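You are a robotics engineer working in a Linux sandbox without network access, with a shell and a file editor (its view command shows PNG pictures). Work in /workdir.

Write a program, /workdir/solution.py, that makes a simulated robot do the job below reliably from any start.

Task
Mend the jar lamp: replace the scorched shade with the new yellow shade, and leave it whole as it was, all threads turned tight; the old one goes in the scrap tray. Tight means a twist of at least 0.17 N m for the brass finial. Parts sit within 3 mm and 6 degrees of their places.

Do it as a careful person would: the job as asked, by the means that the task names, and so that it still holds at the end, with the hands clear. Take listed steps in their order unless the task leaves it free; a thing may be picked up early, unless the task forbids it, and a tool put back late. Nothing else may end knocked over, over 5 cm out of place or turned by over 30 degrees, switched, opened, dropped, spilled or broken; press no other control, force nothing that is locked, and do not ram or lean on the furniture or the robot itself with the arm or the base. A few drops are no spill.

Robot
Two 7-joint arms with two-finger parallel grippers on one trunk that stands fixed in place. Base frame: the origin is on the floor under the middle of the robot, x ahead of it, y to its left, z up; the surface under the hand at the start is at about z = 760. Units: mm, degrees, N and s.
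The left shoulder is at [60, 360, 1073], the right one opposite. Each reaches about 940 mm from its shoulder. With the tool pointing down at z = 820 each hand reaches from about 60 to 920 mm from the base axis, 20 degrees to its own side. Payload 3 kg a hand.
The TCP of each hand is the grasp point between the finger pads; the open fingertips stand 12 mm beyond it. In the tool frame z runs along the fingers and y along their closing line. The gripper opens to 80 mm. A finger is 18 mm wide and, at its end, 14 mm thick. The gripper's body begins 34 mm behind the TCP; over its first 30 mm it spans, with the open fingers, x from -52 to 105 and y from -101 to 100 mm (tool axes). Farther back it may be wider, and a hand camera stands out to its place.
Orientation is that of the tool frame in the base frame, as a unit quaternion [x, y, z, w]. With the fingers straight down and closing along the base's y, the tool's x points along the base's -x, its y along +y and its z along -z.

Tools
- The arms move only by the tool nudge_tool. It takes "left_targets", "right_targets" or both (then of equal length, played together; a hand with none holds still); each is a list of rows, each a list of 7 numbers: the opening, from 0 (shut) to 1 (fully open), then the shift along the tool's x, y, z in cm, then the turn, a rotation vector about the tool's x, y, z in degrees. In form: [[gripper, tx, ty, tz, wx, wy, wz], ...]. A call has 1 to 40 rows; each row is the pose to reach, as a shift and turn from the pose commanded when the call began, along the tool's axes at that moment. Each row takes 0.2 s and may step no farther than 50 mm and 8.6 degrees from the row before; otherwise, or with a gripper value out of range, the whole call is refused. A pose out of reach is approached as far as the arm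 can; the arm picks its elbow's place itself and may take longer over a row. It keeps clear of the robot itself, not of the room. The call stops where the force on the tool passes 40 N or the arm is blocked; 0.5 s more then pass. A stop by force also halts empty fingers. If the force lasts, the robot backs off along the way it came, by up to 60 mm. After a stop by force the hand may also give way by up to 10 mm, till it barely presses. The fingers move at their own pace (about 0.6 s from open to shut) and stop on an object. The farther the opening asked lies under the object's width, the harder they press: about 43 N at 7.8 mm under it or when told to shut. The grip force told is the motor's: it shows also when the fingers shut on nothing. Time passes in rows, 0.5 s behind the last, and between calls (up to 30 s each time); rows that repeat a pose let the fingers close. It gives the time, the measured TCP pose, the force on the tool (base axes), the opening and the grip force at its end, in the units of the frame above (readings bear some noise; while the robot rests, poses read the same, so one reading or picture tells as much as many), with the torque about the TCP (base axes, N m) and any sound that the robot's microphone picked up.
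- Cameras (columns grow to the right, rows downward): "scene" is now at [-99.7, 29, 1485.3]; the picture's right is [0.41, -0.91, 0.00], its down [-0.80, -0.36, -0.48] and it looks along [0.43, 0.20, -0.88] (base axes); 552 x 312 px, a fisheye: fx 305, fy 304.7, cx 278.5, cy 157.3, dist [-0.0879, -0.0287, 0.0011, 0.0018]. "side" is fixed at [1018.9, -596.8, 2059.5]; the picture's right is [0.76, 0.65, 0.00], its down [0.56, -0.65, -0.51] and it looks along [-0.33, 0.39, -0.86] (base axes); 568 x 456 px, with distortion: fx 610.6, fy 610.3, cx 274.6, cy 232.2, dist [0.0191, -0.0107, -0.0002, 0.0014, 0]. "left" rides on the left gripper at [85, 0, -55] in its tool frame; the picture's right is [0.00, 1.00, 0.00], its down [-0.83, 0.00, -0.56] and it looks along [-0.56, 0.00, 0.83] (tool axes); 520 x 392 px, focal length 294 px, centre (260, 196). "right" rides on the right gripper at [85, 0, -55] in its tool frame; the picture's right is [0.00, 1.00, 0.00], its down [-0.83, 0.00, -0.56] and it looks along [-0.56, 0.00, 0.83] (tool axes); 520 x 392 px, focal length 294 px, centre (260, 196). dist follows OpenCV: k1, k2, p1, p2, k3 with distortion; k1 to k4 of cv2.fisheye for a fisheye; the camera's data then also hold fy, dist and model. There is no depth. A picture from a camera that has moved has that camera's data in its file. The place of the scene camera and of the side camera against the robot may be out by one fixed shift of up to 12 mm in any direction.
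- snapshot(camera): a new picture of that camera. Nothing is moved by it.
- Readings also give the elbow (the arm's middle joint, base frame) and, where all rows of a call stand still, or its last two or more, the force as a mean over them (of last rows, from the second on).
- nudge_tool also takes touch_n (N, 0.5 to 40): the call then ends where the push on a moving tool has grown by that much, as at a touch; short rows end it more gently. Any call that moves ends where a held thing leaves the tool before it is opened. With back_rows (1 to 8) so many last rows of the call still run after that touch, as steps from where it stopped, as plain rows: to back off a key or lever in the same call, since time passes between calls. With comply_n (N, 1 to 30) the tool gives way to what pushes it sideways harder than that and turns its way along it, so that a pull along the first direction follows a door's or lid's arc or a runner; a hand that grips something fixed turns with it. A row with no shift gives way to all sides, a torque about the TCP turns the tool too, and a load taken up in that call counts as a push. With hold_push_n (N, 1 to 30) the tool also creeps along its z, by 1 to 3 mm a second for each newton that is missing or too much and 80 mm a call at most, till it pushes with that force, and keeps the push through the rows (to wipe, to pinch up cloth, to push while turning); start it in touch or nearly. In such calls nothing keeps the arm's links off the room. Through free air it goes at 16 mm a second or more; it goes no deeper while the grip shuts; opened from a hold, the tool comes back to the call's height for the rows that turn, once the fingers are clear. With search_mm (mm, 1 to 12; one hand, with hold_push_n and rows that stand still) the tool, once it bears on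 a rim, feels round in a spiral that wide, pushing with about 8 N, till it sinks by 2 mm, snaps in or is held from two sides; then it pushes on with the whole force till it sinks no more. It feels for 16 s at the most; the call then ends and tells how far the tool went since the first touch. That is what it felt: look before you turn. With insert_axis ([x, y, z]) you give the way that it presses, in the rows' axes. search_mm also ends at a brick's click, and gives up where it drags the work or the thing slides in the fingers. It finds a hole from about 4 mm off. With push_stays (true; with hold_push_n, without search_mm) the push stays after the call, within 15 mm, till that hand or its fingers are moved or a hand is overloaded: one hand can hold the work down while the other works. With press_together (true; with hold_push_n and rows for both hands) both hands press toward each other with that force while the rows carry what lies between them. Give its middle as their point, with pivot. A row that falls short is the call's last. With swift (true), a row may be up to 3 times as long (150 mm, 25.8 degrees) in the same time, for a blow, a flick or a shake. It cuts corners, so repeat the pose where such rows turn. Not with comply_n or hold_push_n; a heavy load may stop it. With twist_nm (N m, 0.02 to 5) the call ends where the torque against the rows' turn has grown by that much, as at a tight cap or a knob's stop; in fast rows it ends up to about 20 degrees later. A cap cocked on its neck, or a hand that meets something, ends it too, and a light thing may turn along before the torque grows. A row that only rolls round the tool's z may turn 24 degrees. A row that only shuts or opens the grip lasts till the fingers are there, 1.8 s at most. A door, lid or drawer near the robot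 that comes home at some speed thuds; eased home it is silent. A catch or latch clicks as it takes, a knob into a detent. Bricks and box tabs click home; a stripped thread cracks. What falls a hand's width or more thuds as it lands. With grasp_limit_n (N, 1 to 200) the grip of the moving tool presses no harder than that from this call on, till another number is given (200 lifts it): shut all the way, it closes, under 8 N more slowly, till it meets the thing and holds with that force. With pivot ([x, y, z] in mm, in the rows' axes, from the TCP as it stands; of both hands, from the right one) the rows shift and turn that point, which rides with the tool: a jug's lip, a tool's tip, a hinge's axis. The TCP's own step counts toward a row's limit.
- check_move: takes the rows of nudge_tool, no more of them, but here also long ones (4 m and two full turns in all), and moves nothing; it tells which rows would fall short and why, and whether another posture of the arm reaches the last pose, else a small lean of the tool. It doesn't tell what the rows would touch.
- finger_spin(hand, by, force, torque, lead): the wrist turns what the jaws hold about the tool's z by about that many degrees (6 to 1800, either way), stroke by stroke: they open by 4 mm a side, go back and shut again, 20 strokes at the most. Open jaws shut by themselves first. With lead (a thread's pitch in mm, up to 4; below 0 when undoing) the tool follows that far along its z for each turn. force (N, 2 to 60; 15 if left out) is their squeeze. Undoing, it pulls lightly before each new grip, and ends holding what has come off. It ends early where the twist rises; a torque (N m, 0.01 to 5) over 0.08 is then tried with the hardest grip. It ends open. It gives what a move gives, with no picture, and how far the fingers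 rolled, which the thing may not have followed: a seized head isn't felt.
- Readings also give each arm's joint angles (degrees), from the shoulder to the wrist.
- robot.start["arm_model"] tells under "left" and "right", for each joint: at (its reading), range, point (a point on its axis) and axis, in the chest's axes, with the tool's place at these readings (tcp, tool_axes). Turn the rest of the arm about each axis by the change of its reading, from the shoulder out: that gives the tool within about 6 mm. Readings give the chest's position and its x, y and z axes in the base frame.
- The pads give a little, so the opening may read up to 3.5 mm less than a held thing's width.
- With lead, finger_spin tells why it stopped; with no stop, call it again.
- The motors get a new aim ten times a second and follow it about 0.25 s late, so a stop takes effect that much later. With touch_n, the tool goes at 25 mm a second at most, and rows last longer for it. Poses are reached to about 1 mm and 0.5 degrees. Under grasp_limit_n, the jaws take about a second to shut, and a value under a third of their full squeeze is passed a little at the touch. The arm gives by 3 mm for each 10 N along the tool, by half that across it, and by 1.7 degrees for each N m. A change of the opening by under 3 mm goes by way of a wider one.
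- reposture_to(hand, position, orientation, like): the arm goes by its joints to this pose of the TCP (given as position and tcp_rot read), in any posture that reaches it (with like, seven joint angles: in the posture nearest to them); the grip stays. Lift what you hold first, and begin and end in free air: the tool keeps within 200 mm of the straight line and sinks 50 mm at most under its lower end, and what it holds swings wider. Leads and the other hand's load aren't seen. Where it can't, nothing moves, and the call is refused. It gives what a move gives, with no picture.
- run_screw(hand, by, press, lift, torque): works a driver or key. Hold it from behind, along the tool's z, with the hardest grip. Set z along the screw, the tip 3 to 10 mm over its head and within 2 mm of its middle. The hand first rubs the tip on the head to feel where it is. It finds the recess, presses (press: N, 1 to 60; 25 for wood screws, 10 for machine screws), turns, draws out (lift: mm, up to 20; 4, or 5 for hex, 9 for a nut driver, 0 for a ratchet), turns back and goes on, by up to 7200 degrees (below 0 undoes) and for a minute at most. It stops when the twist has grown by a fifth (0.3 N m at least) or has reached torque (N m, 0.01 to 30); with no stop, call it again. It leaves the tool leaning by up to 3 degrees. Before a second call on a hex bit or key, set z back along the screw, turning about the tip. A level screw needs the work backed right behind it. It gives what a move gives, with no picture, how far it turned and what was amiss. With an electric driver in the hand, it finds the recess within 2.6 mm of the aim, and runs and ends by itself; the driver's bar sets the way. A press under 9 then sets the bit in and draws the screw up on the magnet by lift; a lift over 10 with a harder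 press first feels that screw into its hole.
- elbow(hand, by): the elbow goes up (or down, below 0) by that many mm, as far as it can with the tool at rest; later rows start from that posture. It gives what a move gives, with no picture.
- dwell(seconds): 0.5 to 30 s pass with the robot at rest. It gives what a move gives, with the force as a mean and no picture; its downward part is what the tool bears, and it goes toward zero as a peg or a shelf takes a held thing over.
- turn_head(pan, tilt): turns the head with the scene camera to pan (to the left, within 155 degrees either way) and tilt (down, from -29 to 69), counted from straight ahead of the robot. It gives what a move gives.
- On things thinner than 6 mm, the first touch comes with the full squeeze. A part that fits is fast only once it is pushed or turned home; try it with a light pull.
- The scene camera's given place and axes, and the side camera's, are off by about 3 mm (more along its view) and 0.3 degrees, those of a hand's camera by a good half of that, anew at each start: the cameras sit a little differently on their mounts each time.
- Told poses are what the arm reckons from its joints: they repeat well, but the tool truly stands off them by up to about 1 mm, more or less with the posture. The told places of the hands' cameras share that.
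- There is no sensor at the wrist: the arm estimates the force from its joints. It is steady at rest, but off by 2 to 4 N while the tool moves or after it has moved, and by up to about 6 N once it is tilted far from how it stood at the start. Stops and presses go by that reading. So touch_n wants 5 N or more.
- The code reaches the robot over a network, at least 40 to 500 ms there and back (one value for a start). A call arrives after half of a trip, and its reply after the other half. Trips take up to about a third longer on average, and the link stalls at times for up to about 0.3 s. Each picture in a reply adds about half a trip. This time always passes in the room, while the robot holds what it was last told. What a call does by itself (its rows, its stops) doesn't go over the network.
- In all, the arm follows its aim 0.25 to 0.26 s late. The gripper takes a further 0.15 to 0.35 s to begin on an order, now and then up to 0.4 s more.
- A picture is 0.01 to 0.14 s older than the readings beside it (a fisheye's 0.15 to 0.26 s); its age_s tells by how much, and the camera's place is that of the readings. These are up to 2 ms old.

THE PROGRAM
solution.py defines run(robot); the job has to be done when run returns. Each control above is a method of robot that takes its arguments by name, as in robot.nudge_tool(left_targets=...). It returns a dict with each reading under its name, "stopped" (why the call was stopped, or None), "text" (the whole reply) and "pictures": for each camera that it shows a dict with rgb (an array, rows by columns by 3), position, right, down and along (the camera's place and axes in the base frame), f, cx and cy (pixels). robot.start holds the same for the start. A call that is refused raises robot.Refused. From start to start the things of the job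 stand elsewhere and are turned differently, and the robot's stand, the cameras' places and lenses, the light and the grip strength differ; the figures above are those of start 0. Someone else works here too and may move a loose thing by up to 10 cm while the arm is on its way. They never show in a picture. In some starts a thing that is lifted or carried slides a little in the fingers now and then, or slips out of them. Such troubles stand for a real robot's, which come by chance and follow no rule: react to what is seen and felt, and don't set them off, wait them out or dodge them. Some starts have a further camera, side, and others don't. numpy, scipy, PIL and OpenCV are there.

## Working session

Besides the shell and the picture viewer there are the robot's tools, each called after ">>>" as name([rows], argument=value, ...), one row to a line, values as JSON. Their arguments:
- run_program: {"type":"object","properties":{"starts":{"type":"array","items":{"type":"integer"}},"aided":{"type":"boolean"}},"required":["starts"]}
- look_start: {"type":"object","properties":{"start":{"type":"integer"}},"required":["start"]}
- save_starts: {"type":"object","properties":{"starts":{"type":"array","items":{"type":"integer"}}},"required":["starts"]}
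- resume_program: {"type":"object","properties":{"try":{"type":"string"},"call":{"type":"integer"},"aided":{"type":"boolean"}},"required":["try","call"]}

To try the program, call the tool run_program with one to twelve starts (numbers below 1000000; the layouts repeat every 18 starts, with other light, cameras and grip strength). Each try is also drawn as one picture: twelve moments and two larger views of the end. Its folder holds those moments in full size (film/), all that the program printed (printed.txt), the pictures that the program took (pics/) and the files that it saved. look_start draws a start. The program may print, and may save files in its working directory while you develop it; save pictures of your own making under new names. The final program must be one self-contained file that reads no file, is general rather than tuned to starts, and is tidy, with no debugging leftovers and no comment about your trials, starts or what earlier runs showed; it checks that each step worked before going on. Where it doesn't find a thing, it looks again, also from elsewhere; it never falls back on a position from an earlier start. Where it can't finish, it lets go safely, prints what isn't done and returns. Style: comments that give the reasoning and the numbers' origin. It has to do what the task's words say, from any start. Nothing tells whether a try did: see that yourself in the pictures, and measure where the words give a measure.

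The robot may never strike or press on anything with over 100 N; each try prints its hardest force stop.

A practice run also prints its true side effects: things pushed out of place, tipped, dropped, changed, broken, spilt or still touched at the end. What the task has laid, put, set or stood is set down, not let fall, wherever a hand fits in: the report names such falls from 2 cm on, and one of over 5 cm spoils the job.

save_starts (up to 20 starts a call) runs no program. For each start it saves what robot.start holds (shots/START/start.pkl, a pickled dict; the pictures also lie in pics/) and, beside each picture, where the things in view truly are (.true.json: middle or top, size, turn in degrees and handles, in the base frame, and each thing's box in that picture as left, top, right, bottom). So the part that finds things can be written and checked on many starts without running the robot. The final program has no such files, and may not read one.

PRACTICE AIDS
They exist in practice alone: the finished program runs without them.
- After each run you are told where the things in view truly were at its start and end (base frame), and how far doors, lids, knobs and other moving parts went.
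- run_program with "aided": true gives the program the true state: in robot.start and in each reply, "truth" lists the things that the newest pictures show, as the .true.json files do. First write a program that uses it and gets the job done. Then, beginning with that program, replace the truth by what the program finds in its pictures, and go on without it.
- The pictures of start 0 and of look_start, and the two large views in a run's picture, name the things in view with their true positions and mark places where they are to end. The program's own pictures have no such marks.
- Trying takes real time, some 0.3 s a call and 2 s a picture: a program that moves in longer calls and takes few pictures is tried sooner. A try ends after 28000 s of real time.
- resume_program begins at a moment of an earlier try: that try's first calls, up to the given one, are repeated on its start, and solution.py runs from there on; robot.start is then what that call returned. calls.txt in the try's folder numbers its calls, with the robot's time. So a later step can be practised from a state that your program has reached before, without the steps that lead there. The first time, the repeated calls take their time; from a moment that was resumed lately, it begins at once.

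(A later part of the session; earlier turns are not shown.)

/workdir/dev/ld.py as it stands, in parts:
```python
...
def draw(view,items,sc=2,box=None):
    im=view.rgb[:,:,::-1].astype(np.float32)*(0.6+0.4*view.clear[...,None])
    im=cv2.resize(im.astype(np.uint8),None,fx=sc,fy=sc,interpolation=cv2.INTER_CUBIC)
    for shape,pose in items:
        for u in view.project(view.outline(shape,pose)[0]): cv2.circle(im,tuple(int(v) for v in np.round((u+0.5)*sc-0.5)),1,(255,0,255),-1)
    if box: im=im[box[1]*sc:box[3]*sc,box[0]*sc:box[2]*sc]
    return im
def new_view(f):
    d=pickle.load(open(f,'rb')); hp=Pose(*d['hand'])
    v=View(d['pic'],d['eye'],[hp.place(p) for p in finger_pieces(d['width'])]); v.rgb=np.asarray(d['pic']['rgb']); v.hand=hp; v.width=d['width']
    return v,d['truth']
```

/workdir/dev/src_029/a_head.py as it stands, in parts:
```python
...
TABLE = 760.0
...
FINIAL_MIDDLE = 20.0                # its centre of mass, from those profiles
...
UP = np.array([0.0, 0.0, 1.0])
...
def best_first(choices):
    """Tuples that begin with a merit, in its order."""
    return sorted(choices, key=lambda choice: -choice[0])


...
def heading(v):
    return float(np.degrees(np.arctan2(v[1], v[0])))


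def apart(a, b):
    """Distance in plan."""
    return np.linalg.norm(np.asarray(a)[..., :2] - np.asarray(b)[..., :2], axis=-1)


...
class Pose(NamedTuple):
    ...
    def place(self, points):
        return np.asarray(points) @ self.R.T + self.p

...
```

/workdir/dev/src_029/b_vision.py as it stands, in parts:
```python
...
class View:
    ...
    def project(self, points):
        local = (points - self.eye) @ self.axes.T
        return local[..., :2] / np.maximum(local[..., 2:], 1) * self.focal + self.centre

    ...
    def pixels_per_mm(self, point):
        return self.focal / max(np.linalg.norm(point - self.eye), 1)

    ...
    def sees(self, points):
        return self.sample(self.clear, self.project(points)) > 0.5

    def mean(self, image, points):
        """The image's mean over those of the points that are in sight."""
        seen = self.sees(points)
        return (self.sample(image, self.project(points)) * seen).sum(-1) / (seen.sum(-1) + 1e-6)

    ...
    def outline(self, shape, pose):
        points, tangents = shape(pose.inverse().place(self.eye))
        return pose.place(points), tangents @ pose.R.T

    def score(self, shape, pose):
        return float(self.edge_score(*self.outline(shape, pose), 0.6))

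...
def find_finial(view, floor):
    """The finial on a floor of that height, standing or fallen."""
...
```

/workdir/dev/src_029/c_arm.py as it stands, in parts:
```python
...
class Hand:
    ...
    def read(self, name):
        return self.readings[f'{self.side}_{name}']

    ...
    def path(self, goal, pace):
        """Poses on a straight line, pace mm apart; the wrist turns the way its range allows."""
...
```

```bash
cd /workdir && ls runs/031_start322 | head -5; ls runs/031_start322 | wc -l; grep -n "finial" runs/031_start322/log.txt | sed -n 1,140p | cut -c1-220
```

```text
calls.txt
film
film.png
log.txt
pics
138
3:[   0.0]       TRUTH brass finial ([611.0, 44.0, 944.0], -29.0, 0)
20:[  14.1] >> take_finial_off
43:[  41.0]     find_finial_on_stud (611.3,43.2,927.4) yaw 61.1 tilt 0.0 (0.0s)
51:[  44.6]     find_finial_on_stud (611.2,43.3,926.7) yaw 61.0 tilt 0.0 (0.0s)
68:[  56.8]       TRUTH brass finial ([611.0, 43.0, 944.0], -29.0, 0)
77:[  61.6]       TRUTH brass finial ([611.0, 43.0, 944.0], -22.0, 0)
79:[  62.8]       TRUTH brass finial ([611.0, 43.0, 944.0], -15.0, 0)
81:[  64.0]       TRUTH brass finial ([611.0, 43.0, 944.0], -8.0, 0)
83:[  65.2]       TRUTH brass finial ([611.0, 43.0, 944.0], -1.0, 0)
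86:[  66.4]       TRUTH brass finial ([611.0, 44.0, 945.0], 0.0, 0)
91:[  67.5]     find_finial_on_stud (611.3,43.7,927.8) yaw 61.1 tilt 0.0 (0.0s)
93:[  70.6]       TRUTH brass finial ([611.0, 44.0, 945.0], -119.0, 0)
101:[  77.0]     find_finial_on_stud (611.4,43.2,927.9) yaw 61.4 tilt 0.0 (0.0s)
106:[  82.3]       TRUTH brass finial ([611.0, 44.0, 946.0], 151.0, 0)
114:[  87.8]     find_finial_on_stud (611.0,43.2,928.5) yaw 61.5 tilt 0.0 (0.0s)
119:[  90.9]       TRUTH brass finial ([611.0, 43.0, 946.0], 151.0, 0)
123:[  93.9]       TRUTH brass finial ([611.0, 43.0, 947.0], 62.0, 0)
130:[  99.3]     find_finial_on_stud (611.2,43.1,929.1) yaw 61.5 tilt 0.0 (0.0s)
134:[ 104.5]       TRUTH brass finial ([611.0, 43.0, 947.0], -28.0, 0)
141:[ 110.0]     find_finial_on_stud (611.2,42.8,930.1) yaw 61.5 tilt 0.0 (0.0s)
145:[ 115.3]       TRUTH brass finial ([611.0, 43.0, 948.0], -117.0, 0)
152:[ 120.8]     find_finial_on_stud (611.2,43.2,930.5) yaw 61.7 tilt 0.1 (0.0s)
157:[ 126.3]       TRUTH brass finial ([611.0, 43.0, 949.0], 153.0, 0)
165:[ 131.8]     find_finial_on_stud (611.7,42.8,931.4) yaw 62.1 tilt 0.1 (0.0s)
169:[ 137.1]       TRUTH brass finial ([611.0, 43.0, 950.0], 63.0, 0)
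176:[ 142.6]     find_finial_on_stud (611.3,42.5,932.2) yaw 62.2 tilt 0.1 (0.0s)
182:[ 148.1]       TRUTH brass finial ([611.0, 43.0, 950.0], -27.0, 0)
195:[ 157.1]     find_finial_on_stud (611.0,42.3,932.8) yaw 63.1 tilt 0.1 (0.0s)
200:[ 162.5]       TRUTH brass finial ([611.0, 43.0, 951.0], -117.0, 1)
203:[ 165.8]       TRUTH brass finial ([612.0, 43.0, 964.0], -117.0, 1)
204:[ 166.9] >> put_finial_down left
205:[ 166.9] >> free_spots finial  
208:[ 170.5]       TRUTH brass finial ([612.0, 43.0, 972.0], -117.0, 1)
210:[ 174.5]       TRUTH brass finial ([714.0, 170.0, 972.0], 125.0, 1)
217:[ 175.3]       TRUTH brass finial ([715.0, 170.0, 957.0], 124.0, 1)
218:[ 175.3] >> see_held_finial left
220:[ 176.4]     find_finial_in_hand (714.9,170.3,939.8) yaw -61.8 tilt 0.6 (0.4s)
223:[ 179.3]       TRUTH brass finial ([714.0, 169.0, 947.0], 79.0, 1)
225:[ 181.1]       TRUTH brass finial ([715.0, 169.0, 798.0], 79.0, 1)
227:[ 183.6]       TRUTH brass finial ([715.0, 170.0, 778.0], 79.0, 1)
231:[ 185.8]       TRUTH brass finial ([715.0, 170.0, 777.0], 79.0, 0)
262:[ 216.9]     find_finial_on_stud None (0.0s)
487:[ 361.9]     find_finial_on_stud None (0.0s)
488:[ 361.9] >> fasten_finial
495:[ 364.1]     find_finial_on_stud None (0.0s)
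496:[ 364.1] >> bring_finial left
497:[ 364.1] >> fetch_finial left
498:[ 364.1] >> pick_finial
499:[ 364.1] >> inspect_finial
500:[ 364.1] >> look_for_finial 
505:[ 368.9]     find_finial 0.75 (714.4,170.2,760.0) yaw 1.2 tilt 0.0 | 0.66 (713.5,177.3,790.8) yaw 115.9 tilt 143.0 | 0.62 (716.3,171.5,793.8) yaw 110.8 tilt 161.0 (4.0s)
511:[ 380.4]     settle_finial 0.72 (714.5,170.1,760.0) yaw 2.0 tilt 0.0 (0.0s)
516:[ 385.8]       TRUTH brass finial ([714.0, 170.0, 814.0], 79.0, 0)
517:[ 385.8] >> set_finial_on_stud left
519:[ 387.8]       TRUTH brass finial ([714.0, 170.0, 972.0], 79.0, 0)
520:[ 387.8] FAULT finial (713.9,169.8,979.3) 14 18
523:[ 392.0]       TRUTH brass finial ([748.0, 127.0, 773.0], -126.0, 91)
526:[ 393.6]       TRUTH brass finial ([803.0, 237.0, 772.0], -38.0, 91)
529:[ 396.3] !! set_finial_on_stud Setback the finial has left the fingers
530:[ 396.3] !! bring_finial Setback the finial has left the fingers
531:[ 396.3] !! fasten_finial Setback the finial has left the fingers
536:[ 398.5] >> fasten_finial
544:[ 401.4]     find_finial_on_stud None (0.0s)
545:[ 401.4] >> bring_finial left
546:[ 401.4] >> fetch_finial left
547:[ 401.4] >> pick_finial
548:[ 401.4] >> inspect_finial
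549:[ 401.4] >> look_for_finial 
555:[ 410.5]     find_finial 0.29 (422.3,55.3,772.2) yaw 175.4 tilt 90.0 | 0.23 (430.9,64.6,790.8) yaw 143.9 tilt 143.0 | 0.22 (427.8,56.4,790.8) yaw 177.3 tilt 143.0 (4.1s)
560:[ 422.1]     find_finial 0.40 (1066.7,275.8,772.3) yaw -61.1 tilt 90.0 | 0.40 (1069.0,276.9,772.3) yaw -57.7 tilt 90.0 | 0.36 (1071.5,278.7,772.3) yaw 118.9 tilt 90.0 (4.3s)
565:[ 432.2]     find_finial 0.64 (650.3,-261.2,760.0) yaw -1.0 tilt 0.0 | 0.54 (646.9,-254.9,790.8) yaw 147.4 tilt 143.0 | 0.53 (645.6,-270.0,790.8) yaw -149.2 tilt 143.0 (4.3s)
570:[ 442.0]     find_finial 0.30 (786.8,228.3,772.2) yaw -150.4 tilt 90.0 | 0.30 (720.3,2.2,772.2) yaw 144.0 tilt 90.0 | 0.28 (723.1,1.5,772.2) yaw -159.0 tilt 90.0 (4.5s)
575:[ 451.9]     find_finial 0.66 (640.7,-242.3,760.0) yaw 0.6 tilt 0.0 | 0.61 (639.3,-244.6,793.8) yaw -153.7 tilt 161.0 | 0.58 (639.9,-237.1,793.8) yaw 147.5 tilt 161.0 (4.3s)
576:[ 451.9] >> look_for_finial 
582:[ 462.8]     find_finial 0.40 (819.3,231.4,772.2) yaw -39.2 tilt 90.0 | 0.32 (793.9,241.2,760.0) yaw -2.4 tilt 0.0 | 0.25 (820.9,239.0,772.2) yaw -9.6 tilt 90.0 (3.7s)
587:[ 472.7]     find_finial 0.42 (794.2,243.1,772.3) yaw 16.1 tilt 90.0 | 0.42 (794.1,243.0,772.3) yaw 20.9 tilt 90.0 | 0.40 (794.6,242.2,772.2) yaw 26.4 tilt 90.0 (4.0s)
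592:[ 482.4]     find_finial 0.63 (652.4,-267.2,760.0) yaw 0.5 tilt 0.0 | 0.55 (647.6,-267.3,790.8) yaw 169.6 tilt 143.0 | 0.55 (649.8,-261.8,790.8) yaw 143.8 tilt 143.0 (4.3s)
593:[ 482.4] >> look_for_finial 
599:[ 497.0]     find_finial 0.06 (437.7,179.8,790.8) yaw 132.2 tilt 143.0 | 0.06 (525.6,161.2,772.2) yaw -110.2 tilt 90.0 | 0.05 (350.3,-25.0,760.0) yaw 0.3 tilt 0.0 (4.3s)
600:[ 497.0] >> look_for_finial 
605:[ 507.6]     find_finial 0.22 (591.6,-197.6,760.0) yaw 0.4 tilt 0.0 | 0.22 (591.6,-197.6,760.0) yaw 0.4 tilt 0.0 | 0.20 (575.4,-298.6,793.8) yaw -133.8 tilt 161.0 (3.9s)
606:[ 507.6] >> look_for_finial 
611:[ 518.2]     find_finial 0.53 (815.9,225.3,772.2) yaw -64.5 tilt 90.0 | 0.47 (825.5,236.8,772.3) yaw 155.6 tilt 90.0 | 0.46 (798.1,253.0,772.2) yaw 1.5 tilt 90.0 (4.5s)
612:[ 518.2] >> look_for_finial 
617:[ 530.1]     find_finial 0.34 (791.9,236.3,760.0) yaw -1.3 tilt 0.0 | 0.30 (813.1,257.0,772.2) yaw 61.8 tilt 90.0 | 0.29 (796.5,230.7,772.2) yaw -131.0 tilt 90.0 (4.2s)
618:[ 530.1] >> look_for_finial 
624:[ 544.1]     find_finial 0.56 (821.6,242.4,772.2) yaw 4.6 tilt 90.0 | 0.52 (821.3,244.1,772.2) yaw -169.1 tilt 90.0 | 0.46 (819.6,233.4,772.2) yaw 159.1 tilt 90.0 (4.9s)
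625:[ 544.1] !! inspect_finial Hidden the finial is nowhere in sight
626:[ 544.1] !! pick_finial Hidden the finial is nowhere in sight
627:[ 544.1] !! fetch_finial Hidden the finial is nowhere in sight
628:[ 544.1] >> rescue_finial
629:[ 544.1] >> pick_finial
630:[ 544.1] >> inspect_finial
631:[ 544.1] >> look_for_finial 
637:[ 559.9]     find_finial 0.23 (419.7,53.0,772.3) yaw -158.2 tilt 90.0 | 0.22 (429.0,64.5,790.8) yaw 145.8 tilt 143.0 | 0.20 (441.4,64.6,793.8) yaw 98.1 tilt 161.0 (5.4s)
642:[ 572.8]     find_finial 0.44 (1068.8,277.9,772.3) yaw 109.3 tilt 90.0 | 0.43 (1070.5,279.0,772.2) yaw 115.3 tilt 90.0 | 0.41 (1066.7,276.4,772.3) yaw -61.5 tilt 90.0 (5.3s)
643:[ 572.8] >> look_for_finial 
647:[ 583.7]     find_finial 0.34 (819.3,232.6,772.2) yaw -50.6 tilt 90.0 | 0.23 (796.8,241.7,760.0) yaw 1.0 tilt 0.0 | 0.19 (797.0,252.9,790.8) yaw 102.8 tilt 143.0 (5.0s)
653:[ 597.8]     find_finial 0.67 (648.9,-259.9,760.0) yaw -0.2 tilt 0.0 | 0.57 (647.5,-254.9,790.8) yaw 133.3 tilt 143.0 | 0.57 (651.8,-265.9,793.8) yaw -149.4 tilt 161.0 (4.8s)
658:[ 609.5]     find_finial 0.32 (791.1,248.2,772.3) yaw 13.9 tilt 90.0 | 0.32 (827.3,238.1,772.3) yaw -156.9 tilt 90.0 | 0.30 (714.9,6.1,772.2) yaw -58.1 tilt 90.0 (4.4s)
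663:[ 621.2]     find_finial 0.61 (640.7,-244.2,760.0) yaw 0.5 tilt 0.0 | 0.59 (638.9,-244.8,793.8) yaw -155.0 tilt 161.0 | 0.56 (643.3,-248.7,793.8) yaw -105.0 tilt 161.0 (4.8s)
664:[ 621.2] >> look_for_finial 
676:[ 631.7]     find_finial -0.21 (877.3,-693.4,760.0) yaw -0.6 tilt 0.0 | -0.25 (883.9,-686.8,790.8) yaw 143.5 tilt 143.0 | -0.28 (890.0,-685.6,772.3) yaw 14.5 tilt 90.0 (0.5s)
677:[ 631.7] >> look_for_finial 
685:[ 643.8]     find_finial 0.37 (818.9,231.6,772.2) yaw 12.1 tilt 90.0 | 0.36 (792.3,241.1,760.0) yaw 2.1 tilt 0.0 | 0.24 (795.4,225.8,790.8) yaw -102.7 tilt 143.0 (4.2s)
690:[ 655.8]     find_finial 0.39 (803.2,233.4,772.3) yaw -42.4 tilt 90.0 | 0.37 (792.4,239.0,772.2) yaw 24.3 tilt 90.0 | 0.32 (700.9,11.9,772.2) yaw 125.2 tilt 90.0 (4.3s)
695:[ 666.7]     find_finial 0.60 (652.3,-267.1,760.0) yaw -0.1 tilt 0.0 | 0.57 (648.1,-267.2,790.8) yaw 166.9 tilt 143.0 | 0.52 (651.4,-262.3,790.8) yaw 128.3 tilt 143.0 (5.6s)
696:[ 666.7] >> look_for_finial 
702:[ 682.4]     find_finial 0.34 (347.7,-19.1,760.0) yaw 0.4 tilt 0.0 | 0.06 (445.9,171.1,793.8) yaw 112.6 tilt 161.0 | 0.05 (516.5,162.4,772.3) yaw -166.2 tilt 90.0 (5.4s)
703:[ 682.4] >> look_for_finial 
708:[ 694.2]     find_finial 0.20 (591.1,-201.2,760.0) yaw -0.2 tilt 0.0 | 0.18 (572.9,-302.8,793.8) yaw -138.1 tilt 161.0 | 0.16 (574.0,-298.1,793.8) yaw -21.6 tilt 161.0 (5.0s)
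709:[ 694.2] >> look_for_finial 
714:[ 705.9]     find_finial 0.19 (749.1,162.7,772.3) yaw 45.4 tilt 90.0 | 0.16 (778.0,180.7,772.3) yaw 159.7 tilt 90.0 | 0.14 (822.2,182.7,772.3) yaw 20.6 tilt 90.0 (5.3s)
715:[ 705.9] >> look_for_finial 
721:[ 720.8]     find_finial 0.54 (821.2,242.5,772.2) yaw 2.4 tilt 90.0 | 0.49 (819.8,234.1,772.3) yaw 162.5 tilt 90.0 | 0.46 (820.2,246.3,772.2) yaw 175.6 tilt 90.0 (5.5s)
722:[ 720.8] !! inspect_finial Hidden the finial is nowhere in sight
723:[ 720.8] !! pick_finial Hidden the finial is nowhere in sight
736:[ 736.2]     find_finial_on_stud None (0.0s)
796:[ 772.6] >> pick_finial
797:[ 772.6] >> inspect_finial
798:[ 772.6] >> look_for_finial 
803:[ 779.2]     find_finial 0.06 (584.0,1.6,772.3) yaw -118.6 tilt 90.0 | 0.05 (597.8,37.1,772.3) yaw -137.9 tilt 90.0 | 0.02 (572.0,16.1,772.3) yaw -127.2 tilt 90.0 (3.9s)
808:[ 790.7]     find_finial 0.65 (661.2,288.9,760.0) yaw 0.1 tilt 0.0 | 0.57 (658.8,279.3,790.8) yaw -130.8 tilt 143.0 | 0.54 (656.6,294.2,790.8) yaw 150.7 tilt 143.0 (4.2s)
813:[ 800.6]     find_finial 0.66 (650.0,-260.6,760.0) yaw 0.6 tilt 0.0 | 0.58 (651.3,-268.1,793.8) yaw -142.5 tilt 161.0 | 0.57 (647.7,-255.2,790.8) yaw 134.5 tilt 143.0 (4.0s)
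818:[ 810.0]     find_finial 0.50 (648.5,271.0,760.0) yaw 1.7 tilt 0.0 | 0.50 (615.6,342.2,772.3) yaw -86.3 tilt 90.0 | 0.48 (622.9,345.6,772.2) yaw -7.7 tilt 90.0 (4.3s)
823:[ 819.6]     find_finial 0.66 (640.6,-241.8,760.0) yaw -0.2 tilt 0.0 | 0.65 (648.9,347.7,760.0) yaw -0.5 tilt 0.0 | 0.64 (639.4,-244.8,793.8) yaw -155.1 tilt 161.0 (4.2s)
824:[ 819.6] >> look_for_finial 
829:[ 830.9]     find_finial 0.43 (791.8,240.6,760.0) yaw 2.3 tilt 0.0 | 0.42 (819.0,231.8,772.2) yaw 138.7 tilt 90.0 | 0.29 (820.4,236.3,772.2) yaw 58.5 tilt 90.0 (4.1s)
833:[ 839.3]     settle_finial 0.17 (787.4,233.4,760.0) yaw 0.8 tilt 0.0 (0.0s)
834:[ 839.3] !! pick_finial Setback the finial has been moved
835:[ 839.3] !! rescue_finial Setback the finial has been moved
836:[ 839.3] !! bring_finial Setback the finial has been moved
837:[ 839.3] !! fasten_finial Setback the finial has been moved
841:[ 842.7] >> fasten_finial
843:[ 842.7] >> rescue_finial
844:[ 842.7] >> pick_finial
845:[ 842.7] >> inspect_finial
846:[ 842.7] >> look_for_finial 
850:[ 845.7]     find_finial 0.45 (790.9,237.2,760.0) yaw -0.4 tilt 0.0 | 0.41 (819.5,232.1,772.3) yaw 61.6 tilt 90.0 | 0.33 (1069.5,286.2,793.8) yaw -8.3 tilt 161.0 (4.1s)
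853:[ 852.8]     settle_finial 0.15 (786.8,232.9,760.0) yaw 1.7 tilt 0.0 (0.0s)
```

```bash
cd /workdir && sed -n 576,626p runs/031_start322/log.txt | grep -E "snapshot|find_finial" | cut -c1-120; cat > dev/t50.py <<'EOF'
exec(open('/workdir/dev/ld.py').read())
def parts(view,shape,pose):
    points = view.outline(shape, pose)[0]
    middle = points.mean(0)
    inside = np.vstack([middle + scale * (points - middle) for scale in (0.35, 0.7)])
    brass = view.mean(view.brass, inside)
    redness = view.mean(view.red * view.brass, inside) / max(brass, 0.01)
    outside = middle + (1.3 + 0.17 / view.pixels_per_mm(middle)) * (points - middle)
    plain = (view.red > 0.14) | ((view.dark | view.grey) & (view.light < 5.3))
    return dict(score=view.score(shape,pose),shine=view.mean(view.shine, inside),brass=brass,red=redness,sees=view.sees(points).mean(),obr=view.mean(view.brass, outside),plain=view.mean(plain, outside))
if __name__=='__main__':
    ims=[]
    for n in sys.argv[2:]:
        v,t=new_view(f'/workdir/runs/{sys.argv[1]}/view_{int(n):03d}.pkl'); T=t['brass finial']; c=np.array(T['centre'],float)
        F=[(e,p) for e,p in best_first(find_finial(v,TABLE)) if apart(p.place(17.7*UP),c)<30]
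        print(n,T['centre'],T['yaw'],T['tilt'])
        u=v.project(c).round().astype(int); b=[max(u[0]-45,0),max(u[1]-45,0)]; b=[min(b[0],430),min(b[1],302)]; b+= [b[0]+90,b[1]+90]
        row=[draw(v,[],4,b)]
        for e,p in F[:2]:
            sh=cap_outline if p.tilt<45 else finial_outline
            print('   ',round(e,2),p.p.round(),round(p.tilt),round(heading(p.R[:,2])),{k:round(float(x),2) for k,x in parts(v,sh,p).items()})
            row.append(draw(v,[(sh,p)],4,b))
        while len(row)<3: row.append(row[0]*0)
        ims.append(np.vstack(row))
    cv2.imwrite('/workdir/v/m.png',np.hstack(ims))
EOF
grep -B1 -E "find_finial 0" runs/031_start322/log.txt | grep snapshot | awk '{print $NF}' | tr '\n' ' '
```

```text
[ 462.8] #307 snapshot left view 51
[ 462.8]     find_finial 0.40 (819.3,231.4,772.2) yaw -39.2 tilt 90.0 | 0.32 (793.9,241.2,760.0) yaw -2.4 tilt 0.0 | 0.2
[ 472.7] #312 snapshot left view 52
[ 472.7]     find_finial 0.42 (794.2,243.1,772.3) yaw 16.1 tilt 90.0 | 0.42 (794.1,243.0,772.3) yaw 20.9 tilt 90.0 | 0.4
[ 482.4] #317 snapshot right view 53
[ 482.4]     find_finial 0.63 (652.4,-267.2,760.0) yaw 0.5 tilt 0.0 | 0.55 (647.6,-267.3,790.8) yaw 169.6 tilt 143.0 | 0
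[ 497.0] #323 snapshot left view 54
[ 497.0]     find_finial 0.06 (437.7,179.8,790.8) yaw 132.2 tilt 143.0 | 0.06 (525.6,161.2,772.2) yaw -110.2 tilt 90.0 |
[ 507.6] #328 snapshot left view 55
[ 507.6]     find_finial 0.22 (591.6,-197.6,760.0) yaw 0.4 tilt 0.0 | 0.22 (591.6,-197.6,760.0) yaw 0.4 tilt 0.0 | 0.20 
[ 518.2] #333 snapshot left view 56
[ 518.2]     find_finial 0.53 (815.9,225.3,772.2) yaw -64.5 tilt 90.0 | 0.47 (825.5,236.8,772.3) yaw 155.6 tilt 90.0 | 0
[ 530.1] #338 snapshot left view 57
[ 530.1]     find_finial 0.34 (791.9,236.3,760.0) yaw -1.3 tilt 0.0 | 0.30 (813.1,257.0,772.2) yaw 61.8 tilt 90.0 | 0.29
[ 544.1] #344 snapshot right view 58
[ 544.1]     find_finial 0.56 (821.6,242.4,772.2) yaw 4.6 tilt 90.0 | 0.52 (821.3,244.1,772.2) yaw -169.1 tilt 90.0 | 0.
43 46 47 48 49 50 51 52 53 54 55 56 57 58 59 60 61 62 63 64 66 67 68 69 70 71 72 78 79 80 81 82 83 85 87 88 89 90 91 92 94 95 96 97 98 99 100 101 102 103 104 109 110 111 112 113 114 115 116 117 118 119 125 127 129 
```

```bash
cd /workdir && python3 dev/t50.py 031_start322 51 56 57 58 61 83
```

```text
51 [803.0, 237.0, 772.0] -38.0 91
    0.4 [819. 231. 772.] 90 159 {'score': 0.65, 'shine': 0.98, 'brass': 0.89, 'red': 0.22, 'sees': 1.0, 'obr': 0.28, 'plain': 0.57}
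    0.32 [794. 241. 760.] 0 9 {'score': 0.51, 'shine': 0.99, 'brass': 0.92, 'red': 0.22, 'sees': 1.0, 'obr': 0.36, 'plain': 0.79}
56 [803.0, 237.0, 772.0] -38.0 91
    0.53 [816. 225. 772.] 90 118 {'score': 0.55, 'shine': 0.97, 'brass': 0.88, 'red': 0.19, 'sees': 1.0, 'obr': 0.12, 'plain': 0.8}
    0.47 [826. 237. 772.] 90 162 {'score': 0.52, 'shine': 0.96, 'brass': 0.89, 'red': 0.19, 'sees': 1.0, 'obr': 0.08, 'plain': 0.76}
57 [803.0, 237.0, 772.0] -38.0 91
    0.34 [792. 236. 760.] 0 -36 {'score': 0.54, 'shine': 0.98, 'brass': 0.93, 'red': 0.21, 'sees': 1.0, 'obr': 0.36, 'plain': 0.8}
    0.3 [813. 257. 772.] 90 -132 {'score': 0.45, 'shine': 0.99, 'brass': 0.91, 'red': 0.21, 'sees': 1.0, 'obr': 0.32, 'plain': 0.8}
58 [803.0, 237.0, 772.0] -38.0 91
    0.56 [822. 242. 772.] 90 -179 {'score': 0.56, 'shine': 0.84, 'brass': 0.84, 'red': 0.2, 'sees': 1.0, 'obr': 0.16, 'plain': 0.91}
    0.52 [821. 244. 772.] 90 -173 {'score': 0.52, 'shine': 0.83, 'brass': 0.83, 'red': 0.2, 'sees': 1.0, 'obr': 0.18, 'plain': 0.94}
61 [803.0, 237.0, 772.0] -38.0 91
    0.34 [819. 233. 772.] 90 162 {'score': 0.67, 'shine': 1.0, 'brass': 0.83, 'red': 0.22, 'sees': 1.0, 'obr': 0.32, 'plain': 0.52}
    0.23 [797. 242. 760.] 0 125 {'score': 0.47, 'shine': 1.0, 'brass': 0.85, 'red': 0.22, 'sees': 1.0, 'obr': 0.37, 'plain': 0.73}
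83 [803.0, 237.0, 772.0] -38.0 91
    0.43 [792. 241. 760.] 0 12 {'score': 0.59, 'shine': 0.95, 'brass': 0.91, 'red': 0.25, 'sees': 1.0, 'obr': 0.34, 'plain': 0.81}
    0.42 [819. 232. 772.] 90 160 {'score': 0.66, 'shine': 0.95, 'brass': 0.9, 'red': 0.23, 'sees': 1.0, 'obr': 0.29, 'plain': 0.6}
```

View /workdir/v/m.png

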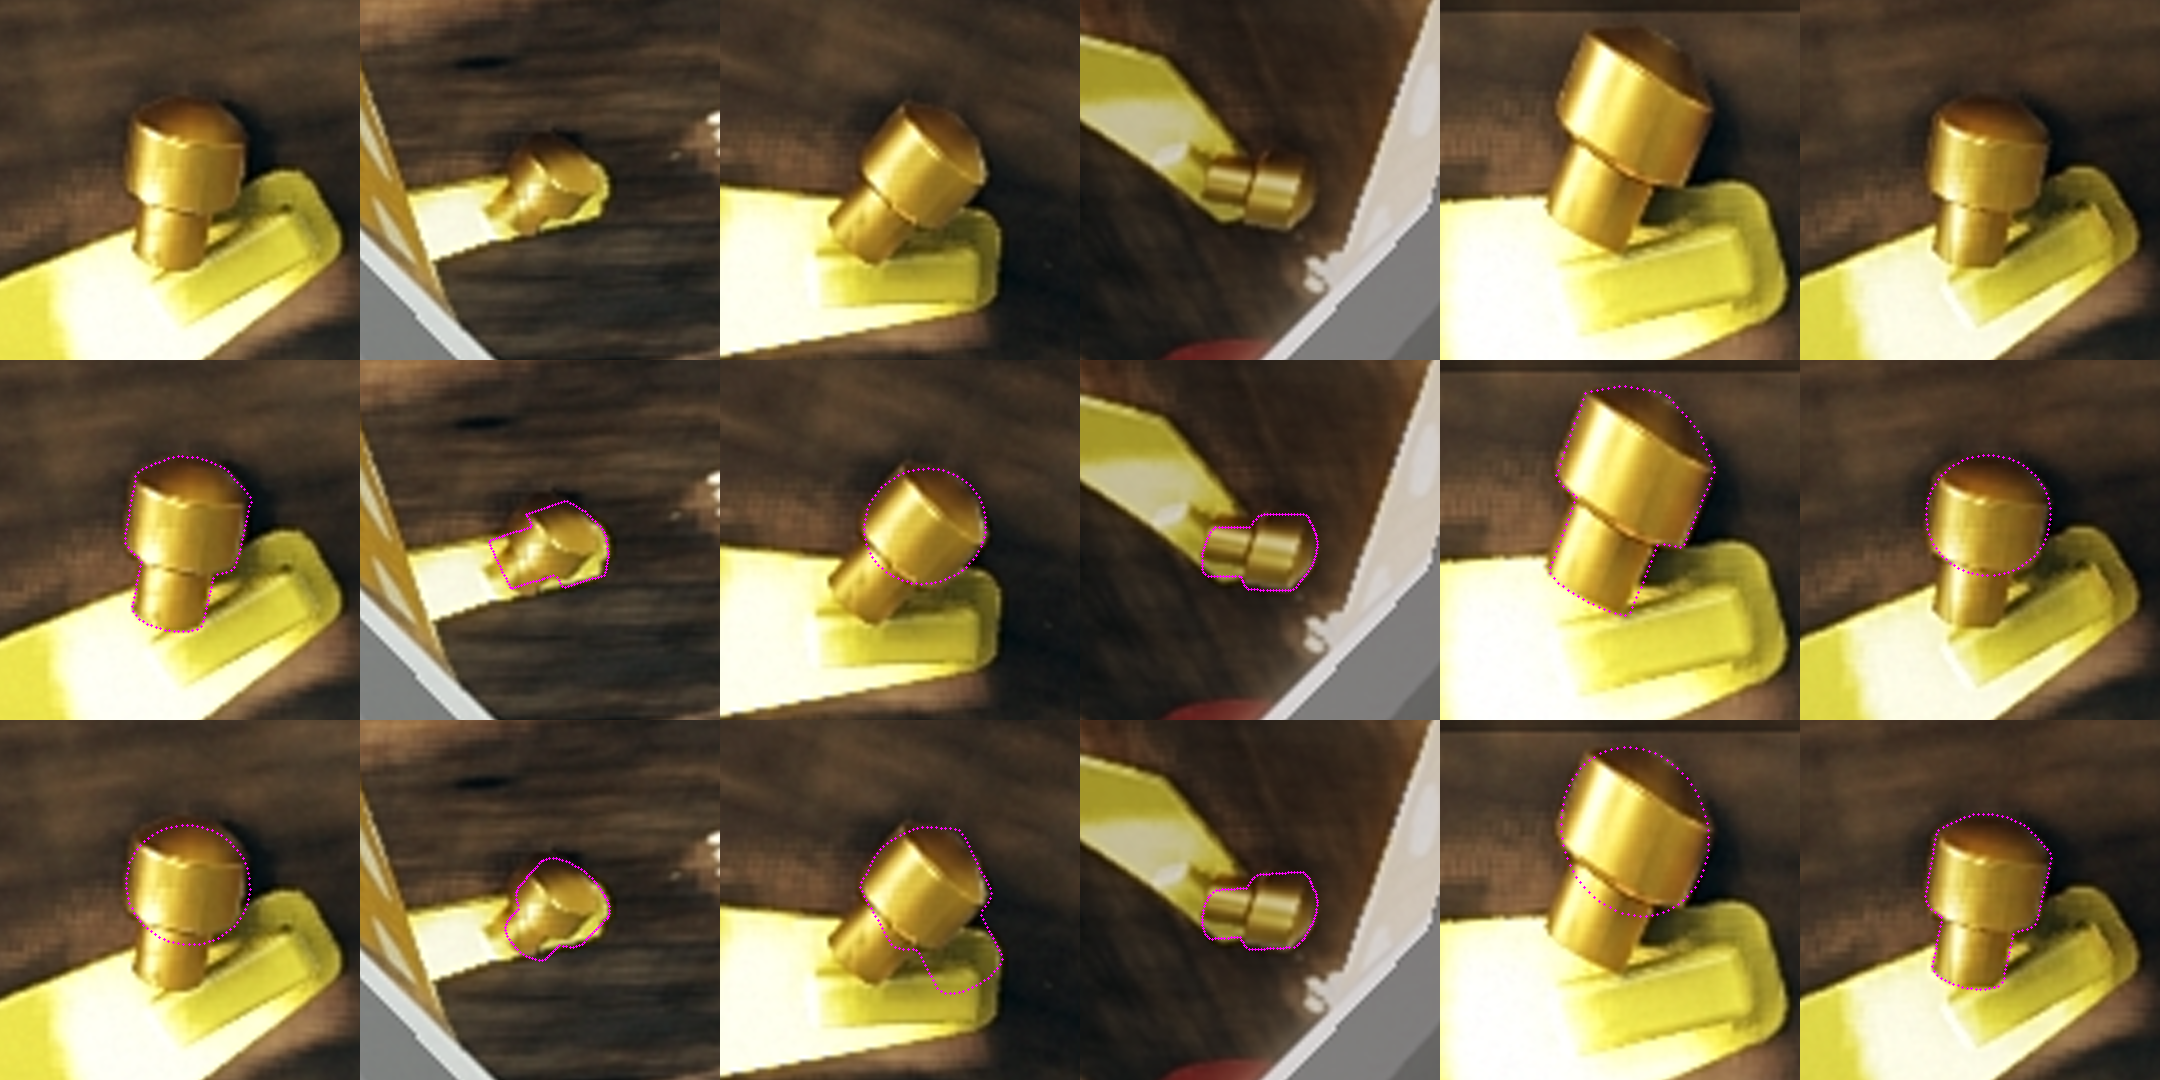

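```bash
cd /workdir && cat > dev/t51.py <<'EOF'
exec(open('/workdir/dev/ld.py').read())
import re
from multiprocessing import Pool
def cases(first):
    for d in sorted(glob.glob('/workdir/runs/0*')):
        if int(os.path.basename(d)[:3])<first or not os.path.exists(d+'/log.txt'): continue
        L=open(d+'/log.txt').read()
        if 'TRUTH' not in L: continue
        for n in re.findall(r'view (\d+)\n(?:.*TRUTH.*\n)*.*find_finial [-\d]',L): yield f'{d}/view_{int(n):03d}.pkl'
def parts(view,shape,pose):
    points = view.outline(shape, pose)[0]
    middle = points.mean(0)
    inside = np.vstack([middle + scale * (points - middle) for scale in (0.35, 0.7)])
    brass = view.mean(view.brass, inside)
    redness = view.mean(view.red * view.brass, inside) / max(brass, 0.01)
    outside = middle + (1.3 + 0.17 / view.pixels_per_mm(middle)) * (points - middle)
    plain = (view.red > 0.14) | ((view.dark | view.grey) & (view.light < 5.3))
    return dict(score=view.score(shape,pose),shine=view.mean(view.shine, inside),brass=brass,red=redness,sees=view.sees(points).mean(),obr=view.mean(view.brass, outside),obr2=view.mean(view.brass*(view.red>0.1), outside),obr3=view.mean(view.brass*(view.red>0.14), outside),plain=view.mean(plain, outside),ppm=view.pixels_per_mm(middle))
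def one(f):
    try: v,t=new_view(f)
    except Exception as e: return None
    T=t.get('brass finial')
    if not T: return None
    c=np.array(T['centre'],float)
    hubs=[np.array(t[k]['centre'],float)+[0,0,36] for k in t if 'shade' in k]
    out=[]
    for e,p in best_first(find_finial(v,TABLE)):
        if e<0.1: break
        sh=cap_outline if p.tilt<45 else finial_outline
        mid=p.place(17.7*UP)
        hub=min([apart(v.project(h),v.project(p.place(FINIAL_MIDDLE*UP))) for h in hubs],default=999)
        out.append(dict(parts(v,sh,p),e=e,p=p.p,axis=p.R[:,2],tilt=p.tilt,d=float(apart(mid,c)),hub=float(hub),px=v.project(mid)))
    return f,dict(T),bool(v.sees(c[None])[0]),out
if __name__=='__main__':
    C=list(cases(int(sys.argv[1]))); print(len(C),flush=True)
    R=[r for r in Pool(2).map(one,C,chunksize=4) if r]
    pickle.dump(R,open('/workdir/dev/t51.pkl','wb')); print(len(R))
EOF
export OMP_NUM_THREADS=1 OPENBLAS_NUM_THREADS=1; time timeout 3000 python3 dev/t51.py 18
```

```text
249
249
real	8m22.963s
user	16m30.875s
sys	0m3.175s
```

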